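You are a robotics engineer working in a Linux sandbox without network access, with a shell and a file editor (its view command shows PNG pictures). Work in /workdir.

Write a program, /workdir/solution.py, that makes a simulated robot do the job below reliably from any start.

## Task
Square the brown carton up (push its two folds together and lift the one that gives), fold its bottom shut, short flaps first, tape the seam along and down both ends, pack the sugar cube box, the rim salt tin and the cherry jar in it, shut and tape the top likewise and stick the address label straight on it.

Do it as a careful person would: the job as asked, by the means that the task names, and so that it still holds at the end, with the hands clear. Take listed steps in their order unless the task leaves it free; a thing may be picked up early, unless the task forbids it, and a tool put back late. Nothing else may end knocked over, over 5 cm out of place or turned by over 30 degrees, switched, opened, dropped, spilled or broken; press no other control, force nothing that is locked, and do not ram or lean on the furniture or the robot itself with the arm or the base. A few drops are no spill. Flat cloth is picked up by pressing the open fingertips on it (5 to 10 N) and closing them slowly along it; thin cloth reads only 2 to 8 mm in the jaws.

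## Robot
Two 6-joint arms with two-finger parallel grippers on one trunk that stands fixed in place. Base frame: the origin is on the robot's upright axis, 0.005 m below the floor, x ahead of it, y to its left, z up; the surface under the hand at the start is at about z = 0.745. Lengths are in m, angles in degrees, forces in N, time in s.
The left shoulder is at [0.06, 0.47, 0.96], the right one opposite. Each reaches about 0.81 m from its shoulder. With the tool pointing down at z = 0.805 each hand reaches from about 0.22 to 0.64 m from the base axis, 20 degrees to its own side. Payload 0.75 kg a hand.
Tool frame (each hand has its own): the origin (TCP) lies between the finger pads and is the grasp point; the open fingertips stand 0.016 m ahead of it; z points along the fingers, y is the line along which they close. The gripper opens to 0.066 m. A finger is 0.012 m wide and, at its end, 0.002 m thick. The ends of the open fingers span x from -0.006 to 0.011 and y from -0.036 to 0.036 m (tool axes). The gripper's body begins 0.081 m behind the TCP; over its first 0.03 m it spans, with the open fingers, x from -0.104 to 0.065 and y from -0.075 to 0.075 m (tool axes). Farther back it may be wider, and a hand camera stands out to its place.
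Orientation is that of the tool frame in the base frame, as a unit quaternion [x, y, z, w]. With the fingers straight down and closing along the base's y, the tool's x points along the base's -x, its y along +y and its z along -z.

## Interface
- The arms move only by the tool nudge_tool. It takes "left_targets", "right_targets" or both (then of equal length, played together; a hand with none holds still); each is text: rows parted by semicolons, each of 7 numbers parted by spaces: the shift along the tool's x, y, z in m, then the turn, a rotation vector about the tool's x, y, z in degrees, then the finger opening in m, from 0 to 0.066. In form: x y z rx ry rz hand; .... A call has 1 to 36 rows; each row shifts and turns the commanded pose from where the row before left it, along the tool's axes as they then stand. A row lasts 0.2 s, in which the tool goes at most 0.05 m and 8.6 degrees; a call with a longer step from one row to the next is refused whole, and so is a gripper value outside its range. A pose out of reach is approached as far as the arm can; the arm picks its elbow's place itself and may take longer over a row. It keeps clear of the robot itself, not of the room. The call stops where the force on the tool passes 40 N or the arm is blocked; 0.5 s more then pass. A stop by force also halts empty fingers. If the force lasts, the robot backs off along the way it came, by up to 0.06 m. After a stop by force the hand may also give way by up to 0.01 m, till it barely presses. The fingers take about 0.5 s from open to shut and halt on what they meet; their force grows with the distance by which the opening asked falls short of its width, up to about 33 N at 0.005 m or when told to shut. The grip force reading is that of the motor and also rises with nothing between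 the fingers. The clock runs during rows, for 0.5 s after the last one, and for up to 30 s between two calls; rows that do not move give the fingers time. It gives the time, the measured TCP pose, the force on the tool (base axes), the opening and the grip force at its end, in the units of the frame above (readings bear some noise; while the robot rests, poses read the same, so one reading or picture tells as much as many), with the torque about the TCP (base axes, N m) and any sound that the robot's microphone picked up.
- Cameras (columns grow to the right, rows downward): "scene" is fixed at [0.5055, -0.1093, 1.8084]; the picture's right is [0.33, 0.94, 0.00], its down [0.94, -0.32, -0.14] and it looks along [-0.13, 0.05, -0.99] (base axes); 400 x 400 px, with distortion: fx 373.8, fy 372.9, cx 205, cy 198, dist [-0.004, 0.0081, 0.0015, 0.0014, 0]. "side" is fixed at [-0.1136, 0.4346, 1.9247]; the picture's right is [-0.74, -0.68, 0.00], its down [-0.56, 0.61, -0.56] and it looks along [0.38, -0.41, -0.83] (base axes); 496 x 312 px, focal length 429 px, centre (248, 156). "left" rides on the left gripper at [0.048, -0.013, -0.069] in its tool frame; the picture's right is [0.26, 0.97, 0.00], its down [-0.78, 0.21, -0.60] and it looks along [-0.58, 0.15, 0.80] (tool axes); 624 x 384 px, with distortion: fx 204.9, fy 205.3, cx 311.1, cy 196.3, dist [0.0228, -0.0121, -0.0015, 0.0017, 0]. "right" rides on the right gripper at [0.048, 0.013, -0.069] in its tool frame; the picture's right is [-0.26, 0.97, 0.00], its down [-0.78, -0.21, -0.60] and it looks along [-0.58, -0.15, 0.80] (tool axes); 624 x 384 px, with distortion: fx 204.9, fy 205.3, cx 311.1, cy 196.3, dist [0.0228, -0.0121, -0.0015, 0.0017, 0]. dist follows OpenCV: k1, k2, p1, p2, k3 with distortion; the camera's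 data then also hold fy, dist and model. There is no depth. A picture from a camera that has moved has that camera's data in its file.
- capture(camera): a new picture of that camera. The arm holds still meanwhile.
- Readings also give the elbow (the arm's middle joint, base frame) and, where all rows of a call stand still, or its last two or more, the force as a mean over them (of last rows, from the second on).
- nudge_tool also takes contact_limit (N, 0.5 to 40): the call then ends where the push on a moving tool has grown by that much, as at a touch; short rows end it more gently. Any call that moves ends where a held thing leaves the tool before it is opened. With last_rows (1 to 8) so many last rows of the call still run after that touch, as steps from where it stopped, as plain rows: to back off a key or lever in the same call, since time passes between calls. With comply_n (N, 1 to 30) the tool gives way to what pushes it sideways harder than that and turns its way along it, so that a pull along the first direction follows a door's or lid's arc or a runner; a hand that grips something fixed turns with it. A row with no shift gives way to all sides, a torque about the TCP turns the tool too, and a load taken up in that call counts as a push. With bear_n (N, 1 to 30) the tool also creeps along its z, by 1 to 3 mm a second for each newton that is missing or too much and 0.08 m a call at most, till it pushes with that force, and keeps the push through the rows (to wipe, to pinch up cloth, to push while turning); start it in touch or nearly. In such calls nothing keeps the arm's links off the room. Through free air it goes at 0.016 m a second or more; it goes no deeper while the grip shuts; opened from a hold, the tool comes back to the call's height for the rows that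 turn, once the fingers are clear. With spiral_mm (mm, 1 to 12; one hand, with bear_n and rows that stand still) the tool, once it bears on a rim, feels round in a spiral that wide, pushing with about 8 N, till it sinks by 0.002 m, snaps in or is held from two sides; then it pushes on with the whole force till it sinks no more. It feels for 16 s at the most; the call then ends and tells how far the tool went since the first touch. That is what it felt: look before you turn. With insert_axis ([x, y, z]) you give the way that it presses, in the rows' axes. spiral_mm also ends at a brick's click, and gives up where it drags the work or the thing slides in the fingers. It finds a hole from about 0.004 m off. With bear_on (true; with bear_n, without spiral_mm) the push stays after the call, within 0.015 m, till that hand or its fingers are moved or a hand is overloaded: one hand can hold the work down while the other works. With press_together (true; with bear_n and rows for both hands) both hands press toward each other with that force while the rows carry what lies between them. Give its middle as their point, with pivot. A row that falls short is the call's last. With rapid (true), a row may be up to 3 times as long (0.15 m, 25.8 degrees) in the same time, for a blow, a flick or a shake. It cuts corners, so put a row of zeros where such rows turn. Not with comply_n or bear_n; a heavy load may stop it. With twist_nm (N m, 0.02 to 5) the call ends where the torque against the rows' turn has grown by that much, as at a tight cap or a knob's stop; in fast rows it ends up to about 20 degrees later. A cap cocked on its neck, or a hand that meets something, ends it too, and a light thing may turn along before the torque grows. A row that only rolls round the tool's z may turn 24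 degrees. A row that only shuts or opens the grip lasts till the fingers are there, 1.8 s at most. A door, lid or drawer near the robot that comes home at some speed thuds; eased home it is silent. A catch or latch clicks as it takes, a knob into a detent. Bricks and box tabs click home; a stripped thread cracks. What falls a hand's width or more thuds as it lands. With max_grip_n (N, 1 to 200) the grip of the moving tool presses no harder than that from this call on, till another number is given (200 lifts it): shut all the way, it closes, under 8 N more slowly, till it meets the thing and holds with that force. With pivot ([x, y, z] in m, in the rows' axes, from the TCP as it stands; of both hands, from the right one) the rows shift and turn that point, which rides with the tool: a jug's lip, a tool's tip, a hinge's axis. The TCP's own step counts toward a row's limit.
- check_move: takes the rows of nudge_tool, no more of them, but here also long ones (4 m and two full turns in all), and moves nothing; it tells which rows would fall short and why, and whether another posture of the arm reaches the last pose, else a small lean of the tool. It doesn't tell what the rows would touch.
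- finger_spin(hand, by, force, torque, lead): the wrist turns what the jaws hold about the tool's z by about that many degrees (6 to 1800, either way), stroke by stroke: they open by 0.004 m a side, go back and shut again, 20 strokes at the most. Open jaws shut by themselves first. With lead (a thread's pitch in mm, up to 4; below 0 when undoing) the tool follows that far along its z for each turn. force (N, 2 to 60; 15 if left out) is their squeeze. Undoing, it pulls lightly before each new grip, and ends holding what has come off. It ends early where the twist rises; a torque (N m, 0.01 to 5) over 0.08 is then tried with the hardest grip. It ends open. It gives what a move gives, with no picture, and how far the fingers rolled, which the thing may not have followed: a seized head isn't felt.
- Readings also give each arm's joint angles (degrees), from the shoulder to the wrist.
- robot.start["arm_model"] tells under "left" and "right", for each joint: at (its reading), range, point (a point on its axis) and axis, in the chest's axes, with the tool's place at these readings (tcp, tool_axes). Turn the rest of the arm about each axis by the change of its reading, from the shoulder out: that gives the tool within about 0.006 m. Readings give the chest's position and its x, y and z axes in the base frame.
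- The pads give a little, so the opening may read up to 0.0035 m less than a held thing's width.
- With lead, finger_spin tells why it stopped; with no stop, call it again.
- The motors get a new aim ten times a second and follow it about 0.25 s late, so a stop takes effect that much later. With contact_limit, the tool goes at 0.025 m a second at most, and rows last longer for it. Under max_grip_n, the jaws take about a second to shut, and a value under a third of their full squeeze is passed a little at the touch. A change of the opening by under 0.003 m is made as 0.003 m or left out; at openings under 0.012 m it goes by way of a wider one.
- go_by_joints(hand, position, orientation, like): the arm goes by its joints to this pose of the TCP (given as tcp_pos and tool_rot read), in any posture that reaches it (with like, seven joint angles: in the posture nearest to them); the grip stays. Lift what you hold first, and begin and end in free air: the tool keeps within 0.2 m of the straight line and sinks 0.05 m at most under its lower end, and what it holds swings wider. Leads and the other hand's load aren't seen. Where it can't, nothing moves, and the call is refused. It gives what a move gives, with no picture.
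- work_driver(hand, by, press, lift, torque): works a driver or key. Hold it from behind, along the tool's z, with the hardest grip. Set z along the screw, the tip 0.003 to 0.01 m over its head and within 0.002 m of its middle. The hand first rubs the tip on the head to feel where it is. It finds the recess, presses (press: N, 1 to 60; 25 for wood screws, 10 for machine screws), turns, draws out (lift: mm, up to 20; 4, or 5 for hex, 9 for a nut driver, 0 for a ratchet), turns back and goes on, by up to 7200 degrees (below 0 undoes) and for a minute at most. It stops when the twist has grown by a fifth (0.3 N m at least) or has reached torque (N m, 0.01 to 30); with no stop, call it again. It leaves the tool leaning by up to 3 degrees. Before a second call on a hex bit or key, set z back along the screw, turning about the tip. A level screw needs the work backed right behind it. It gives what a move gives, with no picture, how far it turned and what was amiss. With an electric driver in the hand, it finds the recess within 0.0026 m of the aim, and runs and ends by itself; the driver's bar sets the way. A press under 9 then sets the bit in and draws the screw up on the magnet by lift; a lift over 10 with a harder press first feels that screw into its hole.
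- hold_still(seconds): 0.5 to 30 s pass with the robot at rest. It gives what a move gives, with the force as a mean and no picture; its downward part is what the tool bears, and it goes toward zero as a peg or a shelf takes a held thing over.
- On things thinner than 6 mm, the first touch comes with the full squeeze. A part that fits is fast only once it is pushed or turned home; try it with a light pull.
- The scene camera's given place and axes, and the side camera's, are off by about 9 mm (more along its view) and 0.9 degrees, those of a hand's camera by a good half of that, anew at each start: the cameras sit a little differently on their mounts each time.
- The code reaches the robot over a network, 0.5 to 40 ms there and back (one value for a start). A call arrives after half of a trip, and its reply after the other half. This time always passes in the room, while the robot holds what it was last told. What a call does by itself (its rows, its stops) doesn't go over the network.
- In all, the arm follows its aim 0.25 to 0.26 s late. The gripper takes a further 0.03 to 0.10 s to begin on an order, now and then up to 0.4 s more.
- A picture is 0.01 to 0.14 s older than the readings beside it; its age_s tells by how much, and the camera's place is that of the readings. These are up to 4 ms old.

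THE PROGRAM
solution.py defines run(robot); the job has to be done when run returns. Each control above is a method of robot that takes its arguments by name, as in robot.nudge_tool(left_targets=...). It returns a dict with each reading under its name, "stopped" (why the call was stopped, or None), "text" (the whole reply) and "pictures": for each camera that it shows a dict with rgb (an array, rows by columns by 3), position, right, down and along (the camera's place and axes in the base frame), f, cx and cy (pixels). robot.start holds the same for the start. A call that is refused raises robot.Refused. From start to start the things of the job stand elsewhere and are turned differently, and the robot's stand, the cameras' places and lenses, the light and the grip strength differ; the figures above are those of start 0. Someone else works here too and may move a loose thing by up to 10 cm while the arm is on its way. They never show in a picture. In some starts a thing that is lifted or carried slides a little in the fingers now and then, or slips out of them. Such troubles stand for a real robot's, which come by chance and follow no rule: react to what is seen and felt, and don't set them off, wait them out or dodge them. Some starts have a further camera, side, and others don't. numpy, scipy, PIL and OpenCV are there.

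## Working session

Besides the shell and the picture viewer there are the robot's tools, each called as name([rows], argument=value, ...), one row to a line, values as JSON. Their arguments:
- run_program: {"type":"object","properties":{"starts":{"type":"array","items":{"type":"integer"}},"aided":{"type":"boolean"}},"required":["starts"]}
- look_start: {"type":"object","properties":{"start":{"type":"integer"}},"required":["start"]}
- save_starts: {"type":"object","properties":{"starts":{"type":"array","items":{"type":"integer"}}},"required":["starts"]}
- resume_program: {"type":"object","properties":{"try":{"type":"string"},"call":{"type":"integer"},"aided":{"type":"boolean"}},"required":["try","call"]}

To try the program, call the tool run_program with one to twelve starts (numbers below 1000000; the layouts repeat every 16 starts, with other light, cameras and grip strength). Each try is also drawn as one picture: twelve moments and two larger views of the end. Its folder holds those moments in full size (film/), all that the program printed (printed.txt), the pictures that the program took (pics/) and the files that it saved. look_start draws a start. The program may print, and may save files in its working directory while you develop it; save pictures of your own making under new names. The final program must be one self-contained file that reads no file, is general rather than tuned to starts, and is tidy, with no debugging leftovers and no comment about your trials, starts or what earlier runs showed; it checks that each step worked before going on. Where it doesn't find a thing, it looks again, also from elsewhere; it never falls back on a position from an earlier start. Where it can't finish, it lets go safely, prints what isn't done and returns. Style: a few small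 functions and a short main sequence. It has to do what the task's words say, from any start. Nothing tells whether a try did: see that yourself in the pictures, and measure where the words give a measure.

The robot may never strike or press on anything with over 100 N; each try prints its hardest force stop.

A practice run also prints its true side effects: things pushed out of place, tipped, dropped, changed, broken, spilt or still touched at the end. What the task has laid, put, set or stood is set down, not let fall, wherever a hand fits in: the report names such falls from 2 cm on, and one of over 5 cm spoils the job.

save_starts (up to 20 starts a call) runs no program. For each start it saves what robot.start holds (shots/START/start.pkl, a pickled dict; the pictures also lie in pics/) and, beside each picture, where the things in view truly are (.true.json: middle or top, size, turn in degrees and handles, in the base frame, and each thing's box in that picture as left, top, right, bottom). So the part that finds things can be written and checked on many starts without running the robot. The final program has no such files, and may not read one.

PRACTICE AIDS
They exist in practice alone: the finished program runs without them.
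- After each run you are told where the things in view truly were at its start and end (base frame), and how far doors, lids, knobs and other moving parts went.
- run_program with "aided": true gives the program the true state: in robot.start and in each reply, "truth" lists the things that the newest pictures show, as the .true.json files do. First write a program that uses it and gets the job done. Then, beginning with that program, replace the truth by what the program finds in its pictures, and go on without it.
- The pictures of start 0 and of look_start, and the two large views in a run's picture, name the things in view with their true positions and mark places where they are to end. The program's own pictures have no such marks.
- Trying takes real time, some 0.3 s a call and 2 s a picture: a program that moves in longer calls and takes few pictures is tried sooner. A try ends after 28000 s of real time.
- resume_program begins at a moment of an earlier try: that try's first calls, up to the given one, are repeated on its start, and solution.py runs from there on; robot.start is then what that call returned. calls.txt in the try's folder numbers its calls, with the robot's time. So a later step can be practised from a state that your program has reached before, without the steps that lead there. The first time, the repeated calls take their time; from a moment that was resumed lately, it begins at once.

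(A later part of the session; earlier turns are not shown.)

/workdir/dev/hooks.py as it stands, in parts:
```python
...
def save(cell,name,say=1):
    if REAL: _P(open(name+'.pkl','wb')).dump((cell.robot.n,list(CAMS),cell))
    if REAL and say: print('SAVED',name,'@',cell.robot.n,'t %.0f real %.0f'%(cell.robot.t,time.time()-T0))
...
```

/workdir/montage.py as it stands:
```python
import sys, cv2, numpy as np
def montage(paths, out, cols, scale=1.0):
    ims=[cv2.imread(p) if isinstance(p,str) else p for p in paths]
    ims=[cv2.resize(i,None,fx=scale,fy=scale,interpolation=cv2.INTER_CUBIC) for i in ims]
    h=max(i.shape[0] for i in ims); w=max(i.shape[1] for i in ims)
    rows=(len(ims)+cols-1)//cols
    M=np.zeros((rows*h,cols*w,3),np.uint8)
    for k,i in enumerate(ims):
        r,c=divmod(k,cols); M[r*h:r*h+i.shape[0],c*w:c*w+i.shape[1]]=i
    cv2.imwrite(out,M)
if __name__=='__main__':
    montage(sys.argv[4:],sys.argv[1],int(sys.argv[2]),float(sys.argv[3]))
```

```bash
cd /workdir && cat src/60_pack.py src/70_label.py; cat dev/hooks.py dev/rr.py b.sh g.sh
```

```text
# ---------------------------------------------------------------- the goods

SLOTS = {"sugar": (0.001, [(0, 76), (180, 76)]),
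         "tin": (-0.081, [(0, 115), (180, 53)]),
         "jar": (0.082, [(180, 115), (0, 53)])}


def grasp_of(good, yaw, dip):
    return tips(0.013 * heading(yaw, dip) * (1, 1, 0) + (good.boxes[0, 1, 2] / 2 - 0.007) * Z, yaw, dip)


def bearings(good):
    """The directions from which a good fits between the fingers."""
    return range(0, 360, 30 if good.round else 180)


def reach_good(rig, arm, good, yaw, dip, hold, route, opening=OPEN):
    """Looks at a good from close by, in a posture that suits a route, and goes on to a hold on it."""
    arm.grip = OPEN
    rig.park(rig.arms[arm is rig.left])
    rig.enter({arm: [good.pose @ tips(0.12 * Z - 0.04 * heading(yaw), yaw, min(dip, 90)), good.pose @ hold, *route]})
    rig.confirm(arm, good)
    arm.grip = opening
    rig.move({arm: [good.pose @ hold @ shift(z=-0.055), good.pose @ hold]})


def drag_good(rig, good, end, side, yaw, dip):
    """Slides a good over the table under the fingertips."""
    arm, (reach, _, height) = rig.arms[side], good.boxes[0, 1]
    poses, hold = [between(good.pose, end, share) for share in (0.25, 0.5, 0.75, 1)], tips(height * Z, yaw, dip)
    rig.fill(np.vstack([apply(pose, good.points) for pose in poses]))
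    route = [pose @ hold for pose in poses]
    reach_good(rig, arm, good, yaw, dip, hold, route, 2 * reach - 0.03)
    rig.bear(arm, 6)
    rig.move({arm: route}, step=0.007, degrees=3)
    rig.bear(arm, 0)
    rig.move({arm: [shift(z=0.07) @ arm.aim]}, step=0.015)


def move_good(rig, good, end, side, yaw, dip, height=0.085):
    """Picks a good up, carries it at some height and sets it down."""
    arm, grasp, (length, width, _) = rig.arms[side], grasp_of(good, yaw, dip), 2 * good.boxes[0, 1]
    rig.stand([end[:3, 3]])

    def route():
        inward = 0.2 * (height - 0.085) * unit((arm.shoulder - good.pose[:3, 3]) * (1, 1, 0))
        poses = shift(z=0.085) @ good.pose, shift(*inward + height * Z) @ good.pose, shift(z=height) @ end, end
        return [pose @ grasp for pose in poses]

    reach_good(rig, arm, good, yaw, dip, grasp, route())
    rig.settle(arm)
    rig.jaws(arm, width - 0.014, 14)
    arm.taken = arm.q
    centres = grid(np.array([0, -0.5, 0.5]) * (length - width), [0], [0.025])
    arm.load = 0.1, np.c_[apply(inverse(grasp), centres), [0.02] * 3]
    for pose in route():
        rig.holds(arm, width - 0.008, width + 0.006, good.name)
        rig.move({arm: [pose]}, step=0.012, degrees=4)
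    arm.load = NO_LOAD
    rig.jaws(arm, width + 0.01)
    rig.move({arm: [shift(z=height) @ arm.aim]}, step=0.015)


def remove(rig, motion, *option):
    motion(rig, *option)


def removals(thing, end):
    """The motions, each with its option, that might take a loose thing to another place on the table."""
    if thing.name == "tape gun":
        return [(shove_gun, thing, end, *slant) for slant in ((90, 0), (90, 180), (60, 180))]
    turns, end = (0, -40, 40) if thing.round else (0, 180), alike(end, thing.pose)
    lifts = [(move_good, thing, end @ turn(Z, by), side, yaw, dip)
             for dip, yaw, side, by in itertools.product((90, 75, 62), bearings(thing), (0, 1), turns)]
    return lifts + [(drag_good, thing, end, side, yaw + 90, dip)
                    for dip, yaw, side in itertools.product((90, 83), bearings(thing), (0, 1))]


def move_away(cell, thing, near, check, least=-0.004):
    """Moves a loose thing to the place nearest to a pose at which it passes a rehearsed check.

    A good is kept within the left hand's reach if that can be done."""
    def move_it_away(rig, end):
        if thing.name != "tape gun":
            rig.leave(max(0.67 - np.hypot(*(end[:2, 3] - cell.left.shoulder[:2])), least + 0.001))
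        rig.fill(apply(end, thing.points))
        rig.stand([end[:3, 3]])
        check(rig, thing.at(end))
        rig.also(remove, removals(thing, end))

    ends = around(near, span(0.21, 0.03), span(0.12, 0.03), [0] if thing.round else (0, -30, 30))
    end, = choose(cell, move_it_away, zip(ends), cell.besides(thing), least)
    _, _, turned, *_ = perform(cell, remove, removals(thing, end), cell.besides(thing), least)
    thing.pose = end if thing.round else turned
    for arm in cell.arms:
        if not arm.push.any():
            cell.park(arm)


def free(cell, thing, motion, options):
    """Slides a loose thing to where a motion can take it, unless it can as it lies."""
    if not possible(cell, motion, options(thing), cell.besides(thing), 0.003):
        move_away(cell, thing, thing.pose, lambda rig, moved: rig.also(motion, options(moved)))


def make_room(cell, motion, options):
    """Chooses an option for a motion of the carton. If all are cramped, loose things are moved out of the way."""
    options, loose = list(options), [cell.things[name] for name in ("gun", *SLOTS) if name in cell.things]
    option = possible(cell, motion, options, cell.besides(cell.carton), 0.003)
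    while not option:
        option = choose(cell, motion, options, cell.besides(cell.carton, *loose))
        least = min(0.005, rehearse(cell, motion, [option], [])[1] - 0.002)
        try:
            for thing in loose:
                if not possible(cell, motion, [option], [thing], least):
                    move_away(cell, thing, thing.pose,
                              lambda rig, moved: rehearse(cell, motion, [option], [moved.grown()], least))
        except Cramped:
            loose.remove(thing)
            option = None
    return option


def pack(cell, name, least):
    """Puts a good in its place on the carton's floor."""
    carton, good, (x, leanings) = cell.carton, cell.things[name], SLOTS[name]
    walls = Thing("walls", None, [np.sort(np.array(box) * (side, side, 1), 0) for side in (-1, 1) for box in (
        [(0.122, -WIDE, 0), (LONG, WIDE, 0.196)], [(-LONG, 0.087, 0), (LONG, WIDE, 0.2)])], None).at(carton.pose)
    things = [*cell.besides(good, carton), walls]

    def ways(good):
        return [(good, carton.pose @ place(x, 0, 0.009, facing - yaw), side, yaw, dip, 0.23)
                for (facing, dip), side, yaw in itertools.product(leanings, (1, 0), bearings(good))]

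    if not possible(cell, move_good, ways(good), things, least):
        handy = place(0.3, 0.03, good.pose[2, 3], 0 if good.round else 90)
        move_away(cell, good, handy, lambda rig, moved: rig.also(move_good, ways(moved), things), least)
    perform(cell, move_good, ways(good), things)
    del cell.things[name]
    cell.locate(carton)


def pack_one(cell):
    """Packs the next good that can be got at. If none can, the carton is slid aside, and then the good itself."""
    def lifts(good):
        return itertools.product([good], [good.pose], (0, 1), bearings(good), (90, 75, 62))

    def stand_aside(rig, carton):
        require(carton.pose[1, 3] < -0.235, "the carton is near the goods")

    names = [name for name in SLOTS if name in cell.things]
    for (stage, least), name in itertools.product(enumerate((0.004, 0.004, 0.001, -0.004)), names):
        with contextlib.suppress(Cramped):
            if stage == 1:
                bring_carton(cell, ACROSS, stand_aside)
            if stage > 1:
                free(cell, cell.things[name], move_good, lifts)
            return pack(cell, name, least)
    require(not names, "there is no room to take a good")


# ---------------------------------------------------------------- the label

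LABEL = shift(-0.01, 0.04, SHUT)
LABELLED = [(*border(-0.067, 0.047, 0.002, 0.078, SHUT, 0.006), -WARM, 0.2)] * 2


def stick_label(rig, feeder, carton, roll):
    """Peels the label off its feeder with the left hand, and dabs it down on the carton with the right."""
    left, right = rig.arms
    pinch, spot = tips([-0.04, 0, 0.073], 0, 20, roll), carton.frame @ LABEL
    lay = [spot @ tips([x, 0, z], 0, 20, roll) for x, z in ((-0.02, 0.1), (-0.02, 0.055), (-0.034, 0.03), (-0.039, 0.012))]

    def dab(x):
        press = spot @ tips([x, 0, 0], 180, 80)
        rig.move({right: [shift(z=0.015) @ right.aim, shift(z=0.015) @ press, press]}, step=0.008)
        rig.bear(right, 8)
        rig.bear(right, 0)

    left.grip, right.grip = OPEN, 0.04
    rig.enter({left: [feeder.pose @ tips([-0.06, 0, 0.19], 0, 55, roll)]})
    rig.confirm(left, feeder)
    left.grip = 0.024
    approach = [feeder.pose @ shift(z=z) @ pinch @ shift(z=-back) for z, back in ((0.03, 0.05), (0, 0.04), (0, 0))]
    rig.enter({left: approach + lay}, feeder.pose[2, 3] + 0.24)
    for pose in approach[1:]:
        rig.move({left: [pose]}, step=0.008)
        rig.avoid(left, carton)
    rig.jaws(left, 0)
    peel = (0, 0.015), (-0.02, 0.03), (-0.03, 0.08), (-0.03, 0.14)
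    rig.move({left: [feeder.pose @ shift(x, 0, z) @ pinch for x, z in peel]}, step=0.006)
    rig.enter({right: [spot @ tips([x, 0, z], 180, 80) for x, z in ((0.09, 0.06), (0.047, 0), (-0.05, 0))]})
    rig.move({left: lay[:1]}, step=0.02)
    rig.move({left: lay[1:]}, step=0.006)
    for x in (0.047, 0.033, 0.019):
        dab(x)
    rig.jaws(left, 0.012)
    rig.move({left: [spot @ tips([x, 0, z], 0, 20, roll) for x, z in ((-0.08, 0.014), (-0.16, 0.05))]}, step=0.007)
    for x in (0.005, -0.009, -0.023, -0.037, -0.051):
        dab(x)
    rig.rise(left, right)


def label(cell):
    def ways(carton):
        return [(feeder, carton, roll) for roll in (90, -90)]

    def room_to_label(rig, carton):
        rig.also(stick_label, ways(carton), [thing for thing in rig.things if thing is not feeder])

    feeder = cell.things["feeder"]
    if not cell.shows(LABELLED):
        carton = bring_carton(cell, ASLANT, room_to_label)
        perform(cell, stick_label, ways(carton), cell.besides(feeder, carton))
        cell.locate(carton)
        require(cell.shows(LABELLED), "the label is not in its place")

# ================= DEV HOOKS
import pickle, os, sys, traceback, time, builtins
np.set_printoptions(precision=3, suppress=True, linewidth=220)
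REAL='/runs/' in os.getcwd()
def print(*a,**k):
    if REAL:
        with open('log.txt','a') as f: builtins.print(*a,**k,file=f)
    else: builtins.print(*a,**k)
class Spy:
    def __init__(s, robot): s.r=robot; s.start=robot.start; s.Refused=robot.Refused; s.n=0; s.H=[]; s.T={}; s.seen(robot.start); s.t=0
    def seen(s,o):
        for t in o.get('truth') or []: s.T[t['name']]=dict(t,n=s.n)
    def __getattr__(s,name):
        f=getattr(s.r,name)
        def call(**kw):
            try: o=f(**kw)
            except s.Refused as e: s.refused=getattr(s.__dict__,'refused',0)+1; raise
            s.n+=1; s.seen(o); s.H+=['%d:'%s.n+l[7:11] for l in o['text'].split('\n') if l.startswith('heard')]; s.t=o.get('time_s',s.t)
            ex=[l for l in o['text'].split('\n') if not l.startswith(('left_','right_','chest','time_s','taken','left joints','right joints','stops so','stopped in','heard: rip','heard: snap'))]
            if ex or o['stopped']: print('  #%d'%s.n,name,o['stopped'],' | '.join(ex)[:260])
            return o
        return call
def wrap(d,p=360.): return (d+p/2)%p-p/2
def fmt(o):
    if isinstance(o,Thing): return o.name.split()[-1]+fmt(o.pose)
    if isinstance(o,np.ndarray) and o.shape==(4,4): return '(%.3f %.3f %.0f)'%(o[0,3],o[1,3],yaw_of(o))
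    if isinstance(o,(tuple,list)): return '['+' '.join(map(fmt,o))+']'
    return '%.3g'%o if isinstance(o,(float,np.floating)) else getattr(o,'__name__',str(o))
def show(rig,*arms,tag=''):
    for a in arms: print('#%d %s %s at'%(rig.robot.n,tag,a.side[0]),a.pose[:3,3],'err',((a.pose-a.aim)[:3,3]*1e3).round(1),'w %.4f'%a.width)
_possible=possible
def possible(cell,motion,options,things,least):
    t=time.time(); o=_possible(cell,motion,options,things,least)
    if o: r=Rehearsal(cell,things,-1); motion(r,*o)
    print(' ?%s %.0fs'%(motion.__name__,time.time()-t),*([fmt(o).replace('carton',''),why(cell,motion,o,things) if 'why' in globals() else 'room %.0f'%(r.room*1e3)] if o else ['no']),end=';'); return o
_choose=choose
def choose(cell,motion,options,things,*a):
    t=time.time(); o=_choose(cell,motion,options,things,*a); r=Rehearsal(cell,things,-1); motion(r,*o)
    print(' plan %s %.0fs room %.0f'%(motion.__name__,time.time()-t,r.room*1e3),fmt(o)); return o
def true_frame(T,age=99999,now=0):
    g=lambda n:(lambda t:t if t and now-t['n']<age else None)(T.get('brown carton '+n if n else 'brown carton'))
    th=[g(n)['now'] for n in('left wall','right wall') if g(n)]+[180-g(n)['now'] for n in ['back wall'] if g(n)]; th=np.radians(th[0]) if th else np.pi/2
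    w=np.array([np.cos(th),np.sin(th),0]); n=np.array([np.sin(th),-np.cos(th),0])
    M={'front':(-.085*w-.002*Y,-Y,.0555),'back':(.085*w+.002*Y,Y,.0555),'left':(-.12*X-.002*n,-n,.0515),'right':(.12*X+.002*n,n,.0515)}; a=[];b=[]
    for k,(p,o,h) in M.items():
        t=g('' if k=='front' else k+' wall')
        if t: a.append(p); b.append(t['centre'])
        for e,s in(('bottom',1),('top',-1)):
            t=g('%s %s flap'%(k,e))
            if t: a.append(p+s*h*Z); b.append(t['pivot'])
    if len(a)<3: return None,0,''
    a,b=np.array(a),np.array(b); R_=Rotation.align_vectors(b-b.mean(0),a-a.mean(0))[0].as_matrix(); K=shift(*(b.mean(0)-R_@a.mean(0))); K[:3,:3]=R_
    fl=' | '.join(' '.join('%d'%g('%s %s flap'%(k,e))['now'] if g('%s %s flap'%(k,e)) else '?' for k in('left','right','front','back')) for e in('bottom','top'))
    return K,np.degrees(th),fl
def report(cell,tag,age=4):
    r=cell.robot; K,th,fl=true_frame(r.T,age,r.n); c=cell.carton; txt=''
    if K is not None:
        if isinstance(c,Carton):
            E=inverse(c.pose)@K; d=E[:3,3]-c.stance[:3,3]; txt='err %s yaw %.1f roll %.0f tilt %.1f'%((d*1e3).round(),yaw_of(E),np.degrees(np.arctan2(E[2,1],E[2,2])),np.degrees(E[2,0]))
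        else:
            t=r.T['brown carton']; txt='err %s yaw %.1f'%(((apply(inverse(c.pose),t['centre'])-[0,0,.002])*1e3).round(),t['yaw']+90-yaw_of(c.pose))
        txt+=' th %.0f fl %s'%(th,fl)
    print('#%d'%r.n,tag,txt,*r.H); r.H=[]
def fingers(cell,tag,*arms):
    if not(REAL and isinstance(cell,Cell)): return
    r=cell.robot; r.capture(camera='side' if 'side' in CAMS else 'scene'); K,th,fl=true_frame(r.T,1,r.n)
    if K is None: return print(tag,'unseen')
    E=inverse(cell.carton.pose)@K
    print('#%d'%r.n,tag,'roll %.0f th %.0f'%(np.degrees(np.arctan2(E[2,1],E[2,2])),th),*['%s%s f%.0f'%(a.side[0],(apply(inverse(K)@a.pose,[(0,s*a.width/2,.016) for s in ((-1,1) if a.width>.005 else [0])])*1e3).round().ravel(),np.linalg.norm(a.force)) for a in arms],'lag %.0f'%(1e3*sum(abs((a.aim-a.pose)[:3,3]@K[:3,0]) for a in arms)))
def truth_locate(cell,*shapes,**k):
    if not REAL: cell.carton=shapes[0]; return shapes[0]
    r=cell.robot; r.capture(camera='side' if 'side' in CAMS else 'scene'); K,th,fl=true_frame(r.T,1,r.n); c=min(shapes,key=lambda s:abs(abs(K[2,2])-abs(s.stance[2,2])))
    c.pose=place(*K[:2,3],c.pose[2,3],yaw_of(K)); cell.carton=c; report(cell,'TL',1); return c
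def peek(cell,tag='',*arms):
    if REAL and isinstance(cell,Cell):
        cell.robot.capture(camera='side' if 'side' in CAMS else 'scene'); report(cell,'  '+tag+' '+' '.join(a.side[0]+str((((inverse(cell.carton.pose)@a.pose)-(inverse(cell.carton.pose)@a.aim))[:3,3]*1e3).round()) for a in arms),1)
_play=Rig.play
def play(s,paths,**o):
    def tr():
        if REAL:
            with open('trace.txt','a') as f: builtins.print(s.robot.n,[x.name for x in traceback.extract_stack() if x.name not in('play','tr','move','<module>')][-1][:12],*['%s%s e%s f%s w%.1f'%(a.side[0],(a.pose[:3,3]*1e3).round().astype(int),((a.pose-a.aim)[:3,3]*1e3).round(1),a.force.round().astype(int),a.width*1e3) for a in s.arms if a in paths or np.abs(a.pose-a.aim)[:3,3].max()>.004],file=f)
            with open('joints.pkl','ab') as f: pickle.dump([(s.robot.n,a.side,a.goal,a.reading,a.drift,a.force,a.offset,a.load[0],a.push) for a in paths],f)
    try: _play(s,paths,**o)
    finally: tr()
Rig.play=play
_touch=Cell.touch_table
def touch_table(s,a): z=a.shoulder[2]; _touch(s,a); print('  touch %s %.1f'%(a.side[0],(z-a.shoulder[2])*1e3),end='')
Cell.touch_table=touch_table
CAMS=[]; HITS=[]
_fit=fit_carton
def fit_carton(v,c): o=_fit(v,c); HITS.append(int(o[2])); return o
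_locate=Cell.locate
def locate(cell,*shapes,**k):
    HITS.clear(); was=shapes[0].pose
    try: return _locate(cell,*shapes,**k)
    finally: save(cell,'loc%d'%cell.robot.n,0); report(cell,'LOC %s moved %s skew %.0f hits %s'%(fmt(cell.carton.pose),fmt(inverse(was)@cell.carton.pose),getattr(cell.carton,'skew',0),HITS))
Cell.locate=locate
_shows=Cell.shows
def shows(s,m): o=_shows(s,m); print('  shows %.2f'%search.score); return o
Cell.shows=shows
_search=search
def search(*a): o=_search(*a); search.score=o[1]; return o
_spot=Thing.spot
TRUE={'flat carton':('brown carton',90),'label feeder':('address label',90),'tape gun':('red tape gun',0),'leaflet':('leaflet',90)}
def spot(s,views,near,reach,*a):
    ok=_spot(s,views,near,reach,*a); n,dy=TRUE.get(s.name,(s.name,0)); t=SPY[0].T.get(n) if SPY else None
    print('  spot',s.name.split()[-1],'%.2f'%search.score,fmt(s.pose) if ok else 'NO',*([((s.pose[:2,3]-t['centre'][:2])*1e3).round(),'%.0f'%wrap(yaw_of(s.pose)-t['yaw']-dy) if len(s.yaws)>1 else ''] if t and ok else []),end=';' if reach>.21 else '\n'); return ok
Thing.spot=spot; SPY=[]
_look=Camera.look
def look(s,robot):
    rgb=robot.capture(camera=s.name)['pictures'][s.name]['rgb']; v=View(s,rgb)
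    if REAL:
        with open('views.pkl','ab') as f: pickle.dump((robot.n,s.name,v.reading,v.pose,cv2.imencode('.png',rgb)[1]),f)
    return v
Camera.look=look
class _P(pickle.Pickler):
    def persistent_id(s,o): return o.__name__ if isinstance(o,type) and o in (Cell,Arm,Camera,Thing,Carton) else 'robot' if isinstance(o,(Spy,View)) else None
class _U(pickle.Unpickler):
    def persistent_load(s,n): return globals().get(n)
def save(cell,name,say=1):
    if REAL: _P(open(name+'.pkl','wb')).dump((cell.robot.n,list(CAMS),cell))
    if REAL and say: print('SAVED',name,'@',cell.robot.n,'t %.0f real %.0f'%(cell.robot.t,time.time()-T0))
def load(path,robot=None):
    n,cams,cell=_U(open('/workdir/runs/'+path+'.pkl','rb')).load(); CAMS[:]=cams; cell.robot=robot
    if robot: robot.n=n
    c=cell.carton; cell.views=[]; cell.daring=0
    for a in cell.arms:
        if not a.load[0]: a.load=NO_LOAD
    if isinstance(c,Carton): cell.carton=Carton(c.pose,c.roll,*c.ends); cell.carton.skew=c.skew
    k=int(path.split('start')[1].split('/')[0]); TB=pickle.load(open('/workdir/dev/tables.pkl','rb'))
    if int(path[:3])<116: cell.table=TB.get(k,TB[k%16])
    fresh={t.name:t for t in known_things().values()}
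    for t in cell.besides():
        if t.name in fresh: t.marks,t.boxes,t.yaws,t.round=fresh[t.name].marks,fresh[t.name].boxes,fresh[t.name].yaws,fresh[t.name].round
    return cell
T0=time.time()
def steps(robot,path,*todo):
    cell=begin(robot,path)
    try:
        for f in todo: f(cell); save(cell,'%s%d'%(f.__name__.strip('<>'),cell.robot.n))
    except Failed as e: print('FAILED',e,[f.name for f in traceback.extract_tb(e.__traceback__)][1:]); peek(cell); save(cell,'fail')
def begin(robot,path=None):
    spy=Spy(robot); SPY[:]=[spy]
    if path: return load(path,spy)
    CAMS[:]=list(robot.start['pictures']); return Cell(spy)
def probe(cell,tag,a):
    if not REAL: return False
    I=inverse(cell.carton.pose); e=I[:3,:3]@(a.pose-a.aim)[:3,3]
    peek(cell,'%s F%s rot%s'%(tag,(I[:3,:3]@a.force).round(),np.degrees(rotvec(I@a.pose@inverse(I@a.aim))).round()),a); return np.linalg.norm(e)>.012
def gun_true(cell,tag=''):
    if not(REAL and isinstance(cell,Cell)): return
    r=cell.robot
    for cam in ['side']*('side' in CAMS)+['scene','right']:
        r.capture(camera=cam); t=r.T.get('red tape gun')
        if t and t['n']==r.n: break
    else: return print('gun unseen')
    I=GUN_GRASP@inverse(cell.right.pose); a=apply(I,t['centre']); d=a-apply(I,t['handles'][0])
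    S=GUN_GRASP@cell.right.held; print('#%d gun'%r.n,tag,'believed',(apply(S,(0,0,.029))*1e3).round(),'%.1f'%np.degrees(np.arcsin(S[2,0])),'true',(a*1e3).round(),'in %.1f out %.1f w %.1f'%(np.degrees(np.arctan2(d[1],np.hypot(d[0],d[2])))-11.2,np.degrees(np.arctan2(d[2],d[0])),cell.right.width*1e3))
def good_true(cell,tag,good,pose):
    if not(REAL and isinstance(cell,Cell)): return
    r=cell.robot
    for cam in ['side']*('side' in CAMS)+['right','left','scene']:
        r.capture(camera=cam); t=r.T.get(good.name)
        if t and t['n']==r.n: return print('#%d'%r.n,tag,good.name[-3:],((apply(inverse(pose),t['centre'])-good.boxes[0].mean(0))*1e3).round(),'yaw %.0f'%wrap(t['yaw']-yaw_of(pose)),'w',*['%.1f'%(a.width*1e3) for a in cell.arms],*r.H)
        if not r.T: return
    print(tag,'unseen')
_move=Rig.move
def move(s,routes,*a,**k):
    _move(s,routes,*a,**k)
    if REAL and isinstance(s,Cell):
        fr=sys._getframe(1); n=fr.f_code.co_name
        if n in('reach','open_flat'*(fr.f_locals.get('angle',116) in (76,92,116) or 'ALL' in globals()),'bend_past_square','press_front_flap','run_tape') or n=='crease_short_flaps' and routes is fr.f_locals['folding']: peek(s,n[:6],*routes)
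        if n=='carry' and len(routes[s.left])>1: fingers(s,'carried',*s.arms)
Rig.move=move
_feel=Cell.feel
def feel(s,steps,*a):
    o=_feel(s,steps,*a)
    if sys._getframe(1).f_code.co_name=='carry': fingers(s,'felt',*s.arms)
    return o
Cell.feel=feel
def _after(name,g):
    f=globals()[name]
    def h(*a): o=f(*a); g(*a); return o
    h.__name__=name; globals()[name]=h
_after('check_gun',gun_true); _after('move_good',lambda r,g,e,*_:good_true(r,'left',g,e)); _after('drag_good',lambda r,g,e,*_:good_true(r,'dragged',g,e))
def _logged(f):
    def g(cell):
        try: f(cell)
        except Failed as e:
            print('\nFAILED',e,[x.name for x in traceback.extract_tb(e.__traceback__)][1:]); peek(cell); save(cell,'fail%d'%cell.robot.n); raise
        save(cell,'%s%d'%(f.__name__,cell.robot.n))
    return g
_names={f.__name__ for _,*fs in JOB for f in fs}|{'survey'}
for _n in _names: globals()[_n]=_logged(globals()[_n])
JOB=[(w,*[globals()[f.__name__] for f in fs]) for w,*fs in JOB]
_run=run
def run(robot):
    spy=Spy(robot); SPY[:]=[spy]; CAMS[:]=list(robot.start['pictures']); _run(spy)
cd /workdir; cat src/*.py dev/hooks.py dev/$1.py > solution.py; python3 -m py_compile solution.py && echo built
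# g.sh path 'step,step' [extra code]
cd /workdir; printf '%b\ndef go(c):\n    for f in (%s,): f(c)\ndef run(robot): steps(robot,"%s",%s)\n' "$3" "$2" "$1" "$2" > dev/rg.py; if [ -n "$DRY" ]; then sh d.sh rg $1; else sh b.sh rg; fi
```

```bash
cd /workdir && ls runs | tail -16; ls runs/130_start244 runs/130_start244/pics; sed -n 265,305p runs/129_start244/calls.txt | cut -c1-200
```

```text
126_start236
127_start236
128_start230
129_start240
129_start241
129_start242
129_start243
129_start244
129_start245
129_start246
129_start247
129_start248
129_start249
129_start250
129_start251
130_start244
runs/130_start244:
calls.txt
film
film.png
pics
printed.txt
solution.py

runs/130_start244/pics:
322_right.json
322_right.png
323_scene.json
323_scene.png
324_left.json
324_left.png
265 456.9 s capture
266 461.2 s nudge_tool
267 462.1 s nudge_tool
268 463.4 s nudge_tool
269 466.5 s nudge_tool
270 467.5 s hold_still
271 467.5 s capture
272 470.3 s nudge_tool
273 476.0 s nudge_tool
274 476.7 s nudge_tool
275 477.7 s hold_still
276 477.7 s capture
277 482.5 s nudge_tool
278 483.4 s nudge_tool
279 484.3 s nudge_tool
280 492.0 s nudge_tool
281 496.7 s nudge_tool
282 497.6 s nudge_tool
283 498.5 s nudge_tool
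284 502.3 s nudge_tool
285 503.2 s nudge_tool
286 504.1 s nudge_tool
287 511.8 s nudge_tool
288 519.5 s nudge_tool
289 524.8 s nudge_tool
290 532.6 s nudge_tool
291 533.7 s nudge_tool
292 539.8 s nudge_tool
293 540.7 s nudge_tool
294 541.6 s nudge_tool
295 543.5 s nudge_tool
296 544.2 s nudge_tool
297 550.2 s nudge_tool
298 551.0 s go_by_joints
299 551.7 s go_by_joints
300 552.8 s nudge_tool
301 554.3 s nudge_tool
302 555.0 s nudge_tool
303 556.5 s nudge_tool
304 557.2 s nudge_tool
305 559.0 s nudge_tool
```

```bash
cd /workdir && python3 montage.py tmp/m.png 2 1 runs/130_start244/pics/322_right.png runs/130_start244/pics/324_left.png runs/130_start244/pics/323_scene.png; ls runs/129_start244/pics | grep png | tr '\n' ' '; ls runs/129_start244/film
```

```text
000_left.png 000_right.png 000_scene.png 000_side.png 007_left.png 008_right.png 011_left.png 012_right.png 013_scene.png 016_left.png 017_right.png 021_left.png 022_right.png 026_left.png 027_right.png 031_left.png 032_right.png 036_left.png 037_right.png 041_left.png 042_right.png 043_scene.png 052_left.png 053_right.png 054_scene.png 096_left.png 097_right.png 098_scene.png 150_left.png 151_right.png 152_scene.png 184_left.png 185_right.png 186_scene.png 203_left.png 204_right.png 205_scene.png 222_left.png 223_right.png 224_scene.png 261_left.png 262_right.png 263_scene.png 297_right.png 298_scene.png 304_right.png 311_right.png 316_right.png 352_right.png 353_scene.png 364_left.png 365_right.png 366_scene.png 394_left.png 395_right.png 396_scene.png 413_right.png 414_scene.png 420_right.png 426_right.png 427_scene.png 433_right.png 434_scene.png 444_right.png 445_scene.png 450_right.png 456_right.png 457_scene.png 467_right.png 468_scene.png 473_right.png 504_right.png 505_scene.png 510_right.png 00_0s.png
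01_45s.png
02_95s.png
03_149s.png
04_200s.png
05_290s.png
06_381s.png
07_553s.png
08_617s.png
09_690s.png
10_729s.png
11_820s.png
```

View /workdir/tmp/m.png

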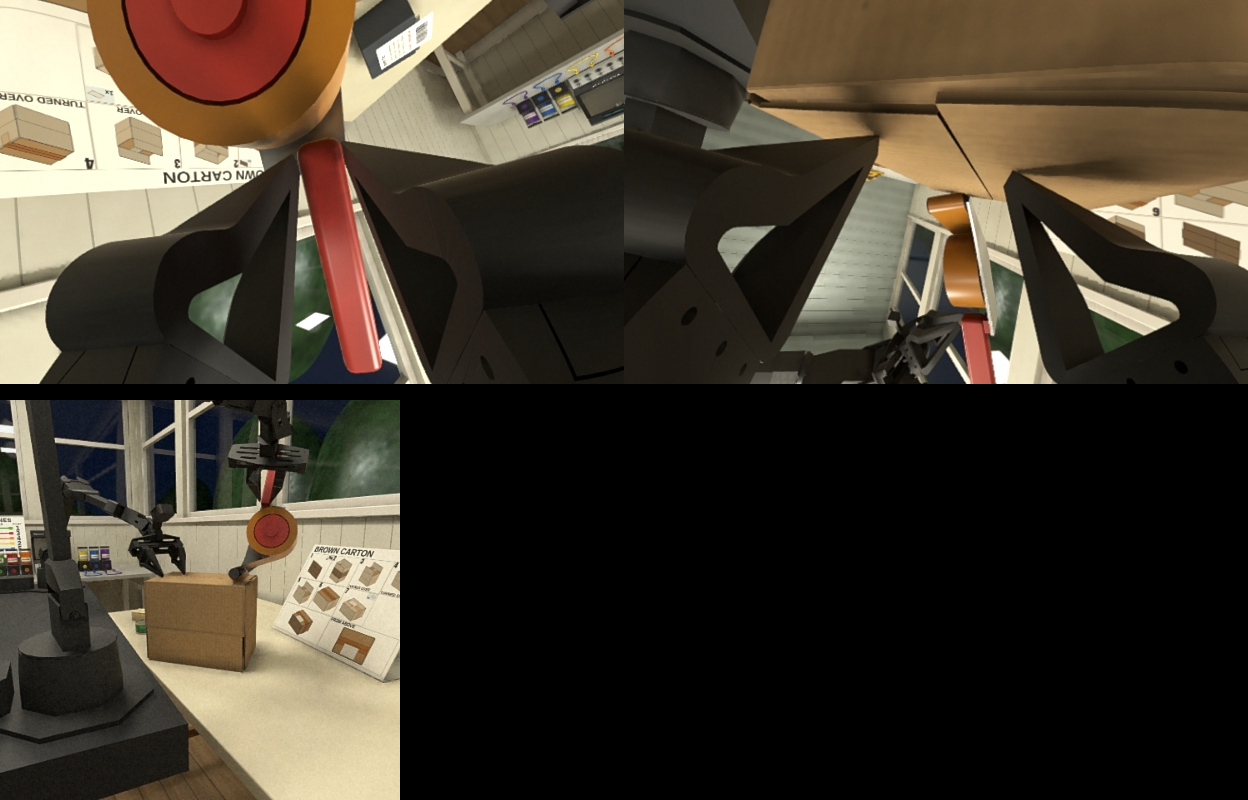

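```bash
cd /workdir && python3 -c "
from PIL import Image
a=Image.open('runs/130_start244/pics/323_scene.png').crop((180,110,320,290)).resize((700,900),Image.LANCZOS)
b=Image.open('runs/130_start244/pics/324_left.png').crop((270,150,410,330)).resize((700,900),Image.LANCZOS)
m=Image.new('RGB',(1400,900)); m.paste(a,(0,0)); m.paste(b,(700,0)); m.save('tmp/m.png')"; python3 montage.py tmp/m2.png 3 0.8 runs/129_start244/pics/304_right.png runs/129_start244/pics/311_right.png runs/129_start244/pics/316_right.png runs/129_start244/pics/352_right.png runs/129_start244/pics/353_scene.png runs/129_start244/film/07_553s.png
```

```text
(no output)
```

View /workdir/tmp/m.png

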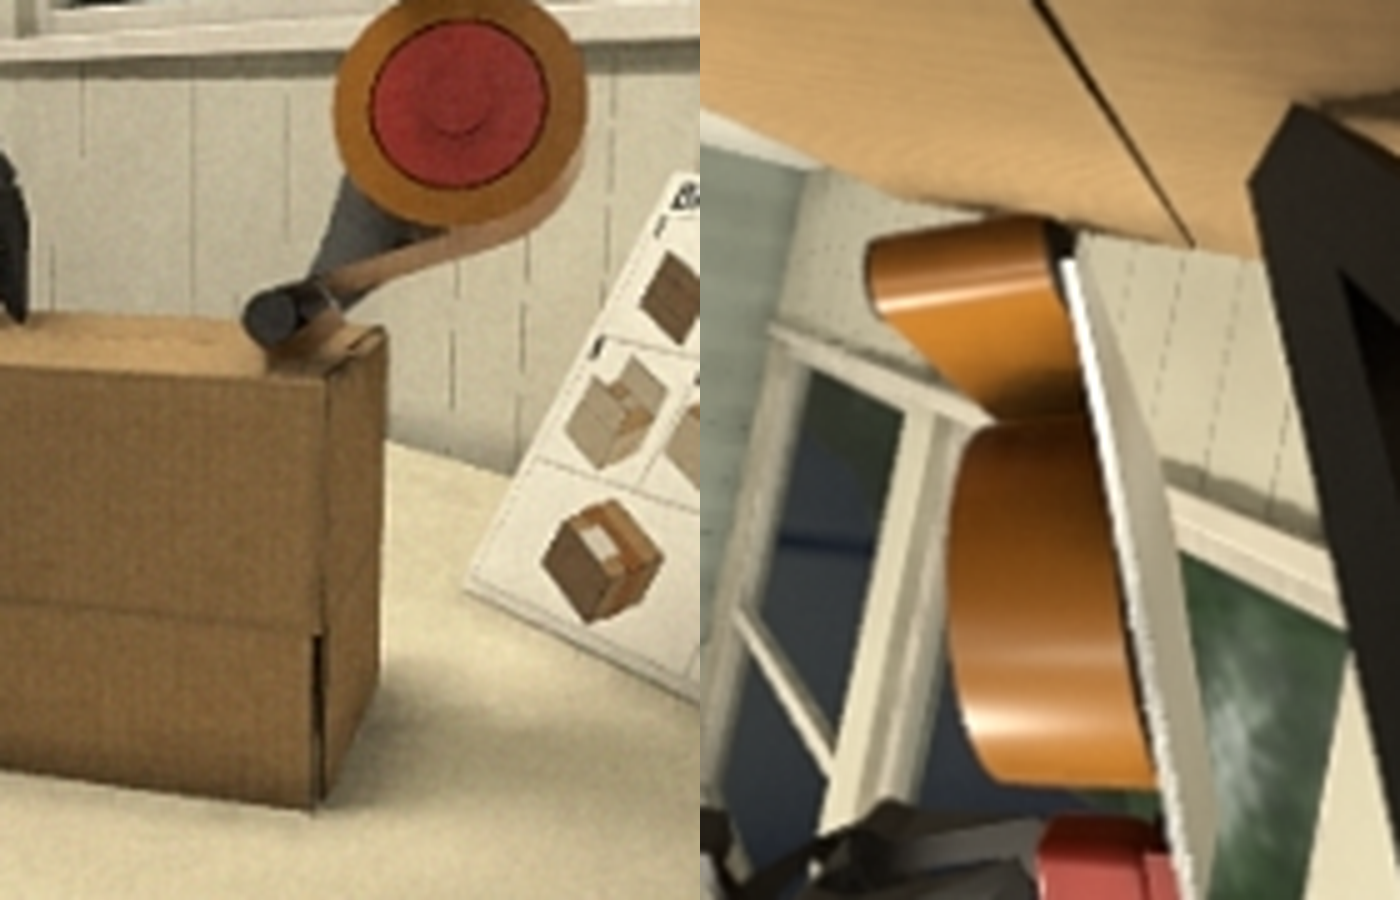

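View /workdir/tmp/m2.png

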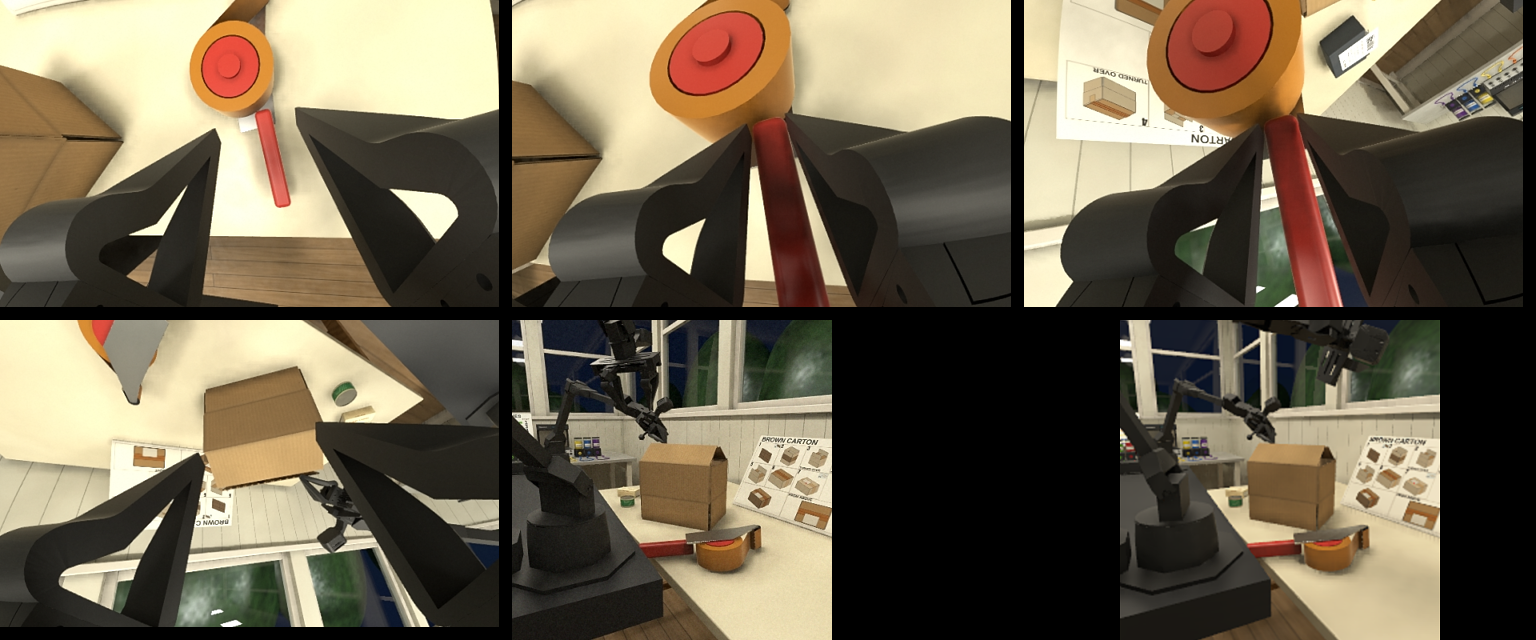

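```bash
cd /workdir && cat dev/off.py; cat runs/129_start244/pics/316_right.json | head -c 900; cat e.sh; cat par.sh po.sh; cat tmp/p.py
```

```text
import os; os.environ["OMP_NUM_THREADS"]="1"; os.environ["OPENBLAS_NUM_THREADS"]="1"
import sys,pickle,glob
for f in sorted(glob.glob('/workdir/src/*.py'))+['/workdir/dev/hooks.py']: exec(compile(open(f).read(),f,'exec'))
sys.path.insert(0,'/workdir')
from montage import montage
class _R:
    Refused=KeyError; n=0; T={}; H=[]
    def __init__(s,k=4): s.start=pickle.load(open('/workdir/shots/%d/start.pkl'%k,'rb'))
WORLD=pickle.load(open('/workdir/dev/world.pkl','rb'))
class Dry(Cell):
    def play(s,paths,**o):
        worst=1
        for i in range(max(map(len,paths.values()))):
            B=[]
            for a in s.arms:
                q=paths[a][min(i,len(paths[a])-1)] if a in paths else a.q; P=a.chain(q)[1]
                B.append(np.r_[a.balls(q),np.c_[np.linspace(P[3],P[2],8)[5:],[.035]*3],np.c_[np.linspace(P[0],P[2],6),[.035]*6]])
            worst=min(worst,(np.linalg.norm(B[0][:,None,:3]-B[1][:,:3],axis=2)-B[0][:,3:]-B[1][:,3]).min())
        if worst<.012: print('!ARMS %s %.0f'%([(x.name,x.lineno) for x in traceback.extract_stack() if x.name not in('play','move','<module>','rise','swing','enter','bear','jaws')][-1],worst*1e3),end='; ')
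        for a,p in paths.items(): Dry.land(s,a,p[-1])
    def trace(s,routes,step,degrees):
        P=super().trace(routes,step,degrees)
        for a,p in P.items():
            q=np.degrees([a.q]+p); m=np.abs(q[:,4]).min()
            if m<3.5 and np.ptp(q[:,3])+50*(q[0,4]*q[-1,4]<0)>40: print('!SING %s %s q4 %d/%d/%d q3 %d/%d'%([(x.name,x.lineno) for x in traceback.extract_stack() if x.name not in('trace','move','<module>','bear','feel')][-1],a.side[0],q[0,4],m,q[-1,4],q[0,3],q[-1,3]),end='; ')
        return P
    def look(s,*a): return []
    def shows(s,m): return 'not cell.shows' not in traceback.extract_stack()[-2].line
    def land(s,a,q): a.goal=a.reading=q-a.offset
    def jump(s,a,q): s.land(a,q); return True
    def wait(s): pass
    def confirm(s,*a): pass
    def find(s,t,v,near,r,arms): s.watch(arms,near,.36)
    def holds(s,*a): pass
    feel=Rehearsal.feel; touch_table=Rehearsal.touch_table
    def locate(s,*shapes,arms=None):
        s.watch(arms or s.arms,apply(shapes[0].pose,.06*Z),0.37); s.carton=shapes[0]
        if s.rng: s.carton.pose=s.carton.pose@place(*s.rng.normal(0,.003,2),0,s.rng.normal(0,1.5))
        return s.carton
    rng=None
def dry(k):
    seed,k=divmod(k,100); c=Dry(_R(k%16)); c.rng=seed and np.random.default_rng(seed*100+k); J=(lambda:place(*c.rng.normal(0,.004,2),0,0)) if seed else lambda:np.eye(4); G=J(); flat=c.carton; flat.pose=G@WORLD[k]['flat']
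    for n,t in c.things.items(): t.pose=G@WORLD[k][n]
    c.table=pickle.load(open('/workdir/dev/tables.pkl','rb'))[k]; c.gun_home=c.things['gun'].pose
    return c
def views_of(run,cell,ns=None):
    f=open('/workdir/runs/%s/views.pkl'%run,'rb'); out=[]; cams={c.name:c for c in cell.cameras.values()}
    while True:
        try: n,name,reading,pose,png=pickle.load(f)
        except EOFError: return out
        if ns is None or n in ns:
            rgb=cv2.imdecode(png,1); v=View(cams[name],rgb); v.rgb,v.reading,v.n=rgb,reading,n; v.pose=pose; out.append(v)
def rectify(v,T,xr,yr,res=.001):
    xs=np.arange(*xr,res); ys=np.arange(*yr,res)[::-1]; G=np.stack(np.meshgrid(xs,ys),-1); uv=v.project(apply(T,np.dstack([G,0*G[...,0]]))).astype(np.float32)
    im=cv2.remap(v.rgb[...,::-1].copy(),uv[...,0],uv[...,1],cv2.INTER_CUBIC)
    for x in np.arange(np.ceil(xr[0]/.02),xr[1]/.02):
        for y in np.arange(np.ceil(yr[0]/.02),yr[1]/.02): cv2.drawMarker(im,(int(round((x*.02-xr[0])/res)),int(round((ys[0]-y*.02)/res))),(255,0,0),cv2.MARKER_CROSS,11 if x==y==0 else 3)
    return im
def cropat(v,p,r,size=120,pts=None):
    u=v.project(np.array([p]))[0]; k=r*v.camera.focal[0]/np.linalg.norm(p-v.pose[:3,3])*(1+.5*np.sum(((u-v.camera.centre)/v.camera.focal)**2)); s=size/2/k
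    M=np.array([[s,0,size/2-s*u[0]],[0,s,size/2-s*u[1]]]); im=cv2.warpAffine(v.rgb[...,::-1].copy(),M,(size,size),flags=cv2.INTER_CUBIC)
    if pts is not None:
        for q in v.project(pts): cv2.circle(im,tuple((M@np.r_[q,1]).round().clip(-999,999).astype(int)),1,(255,0,0),-1)
    return im
class Top:
    def __init__(s,k=240,txt=''):
        s.k=k; s.im=np.full((int(k*.95),int(k*1.3),3),255,np.uint8); s.poly(np.array([[0,-.65,0],[.18,-.65,0],[.18,.65,0],[0,.65,0]]),(150,150,150))
        for x in np.arange(0,1,.1):
            for y in np.arange(-.8,.5,.1): cv2.circle(s.im,tuple(s.px(np.array([[x,y]]))[0]),int(abs(y)<.01),(120,120,120),-1)
        for y in (-.47,.47): cv2.circle(s.im,tuple(s.px(np.array([[.06,y]]))[0]),4,(0,0,0),-1)
        cv2.putText(s.im,txt,(2,12),0,.45,(0,0,0)); cv2.rectangle(s.im,(0,0),s.im.shape[1::-1],(0,0,0))
    def px(s,p): return np.c_[(.48-p[:,1])*s.k,(.95-p[:,0])*s.k].round().astype(np.int32)
    def poly(s,p,c): cv2.polylines(s.im,[cv2.convexHull(s.px(p))],True,c,1,cv2.LINE_AA)
    def things(s,th):
        for k,t in th.items():
            for b in t.boxes if t.pose is not None else []: s.poly(apply(t.pose,grid(*b.T)),dict(flat=(30,90,160),sugar=(200,0,200),tin=(0,150,0),jar=(0,170,220),gun=(0,0,220)).get(k,(60,60,60)))
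        return s
def why(cell,motion,option,things):
    names=['base']+[t.name.split()[-1] for t in things for b in t.boxes]; worst={}
    class W(Rehearsal):
        def leave(s,room): s.k=getattr(s,'k','joint'); worst[s.k]=min(worst.get(s.k,1),room); s.k='joint'
        def avoid(s,*a): s.k='avoid'; super().avoid(*a)
        def stand(s,p): s.k='table'; super().stand(p)
        def also(s,m,*a): s.k=m.__name__; super().also(m,*a)
        def fill(s,points,radii=0.):
            out=np.abs(points@s.frames[:,:3,:3].transpose(0,2,1)+s.frames[:,None,:3,3])-s.halves; d=np.linalg.norm(np.maximum(out,0),axis=2)+np.minimum(out.max(2),0)-radii
            for n,row in zip(names,d): j=row.argmin(); s.k=n+('/r%d'%(radii[j]*1e3) if np.ndim(radii) else '/box'); s.leave(row[j])
    try: motion(W(cell,things,-1),*option)
    except Failed as e: worst[str(e)]=-1
    return ' '.join('%s=%d'%(k,v*1e3) for k,v in sorted(worst.items(),key=lambda kv:kv[1]) if v<.011)
def choose(cell,motion,options,things,*a):
    t=time.time(); options,o2=itertools.tee(options)
    try: o=_choose(cell,motion,options,things,*a)
    except Failed: o=next(o2); print('NO',motion.__name__,fmt(o),why(cell,motion,o,things)); raise
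    print('%s %.0fs'%(motion.__name__,time.time()-t),fmt(o).replace('carton',''),why(cell,motion,o,things),end='; '); return o

def survey_of(run):
    k=int(run.split('start')[1]); c=Cell(_R(k))
    if run[:3]=='056':
        ds,T=pickle.load(open('/workdir/runs/%s/views.pkl'%run,'rb')); cams={a and a.side:k for a,k in c.cameras.items()}; vs=[]
        for d in ds: v=View(cams[d['arm']],d['rgb']); v.rgb=d['rgb']; v.reading=d.get('reading'); v.settle(); vs.append(v)
        return c,vs
    vs=views_of(run,c,range(38)); [v.settle() for v in vs]; return c,vs
def dryload(path):
    c=load(path,_R()); c.__class__=Dry; c.look=lambda *a:[]; return c
def upto(k,n,quiet=True):
    import io
    c=dry(k); fs=[f for _,*g in JOB for f in g]
    with contextlib.redirect_stdout(io.StringIO()):
        for f in fs[:n]: f(c)
    return c
{"position": [0.472, -0.4037, 1.2143], "right": [-0.5155, 0.798, 0.312], "down": [0.4695, -0.0417, 0.882], "along": [0.7169, 0.6011, -0.3531], "f": 204.9, "cx": 311.1, "cy": 196.3, "fy": 205.3, "dist": [0.0228, -0.0121, -0.0015, 0.0017, 0], "model": "radial", "age_s": 0.038}cd /workdir; (echo "exec(open('/workdir/dev/ed.py').read())"; cat) | python3 -
cd /workdir; P=$1; shift; L=${@:-0 1 2 3 4 5 6 7 8 9 10 11 12 13 14 15 23 25 31 33 41 58}; rm -f tmp/o_*.txt; echo $L | tr ' ' '\n' | xargs -P2 -I{} sh -c "python3 $P {} > tmp/o_{}.txt 2>&1"; for k in $L; do cat tmp/o_$k.txt; done
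cd /workdir; grep -v "^$" tmp/o.txt | python3 -c "
import sys,re
for blk in sys.stdin.read().split('== ')[1:]:
    k=blk.split()[0]; out=[]
    for it in re.split(r'[;\n]',blk[len(k):]):
        it=it.strip(); m=[int(x) for x in re.findall(r'=(-?\d+)',it)]; t=re.findall(r' (\d+)s ',it)
        if (m and min(m)<${1:-6}) or it.startswith(('FAIL','NO','OK','!')) or 'drag' in it or 'Error' in it or (t and int(t[0])>25): out.append(re.sub(r'\b0\.','.',it)[:130])
    print(k,'; '.join(out))"
exec(open('dev/off.py').read())
_lg=Cell.let_go
def lg(s,*a): print('!RETRY',end='; '); _lg(s,*a)
Cell.let_go=lg
for k in map(int,sys.argv[1:]):
    c=dry(k); print('\n==',k,end=' '); t0=time.time()
    try:
        for _,*fs in JOB:
            for f in fs: attempt(c,f)
        print('OK %d'%(time.time()-t0))
    except Failed as e: print('FAIL',e,[x.name for x in traceback.extract_tb(e.__traceback__)][1:])
```

save_starts(starts=[244,246,249])

```text
shots/244: start.pkl, pics/000_scene.true.json, pics/000_right.true.json, pics/000_left.true.json, pics/000_side.true.json
shots/246: start.pkl, pics/000_scene.true.json, pics/000_right.true.json, pics/000_left.true.json, pics/000_side.true.json
shots/249: start.pkl, pics/000_scene.true.json, pics/000_right.true.json, pics/000_left.true.json, pics/000_side.true.json
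```

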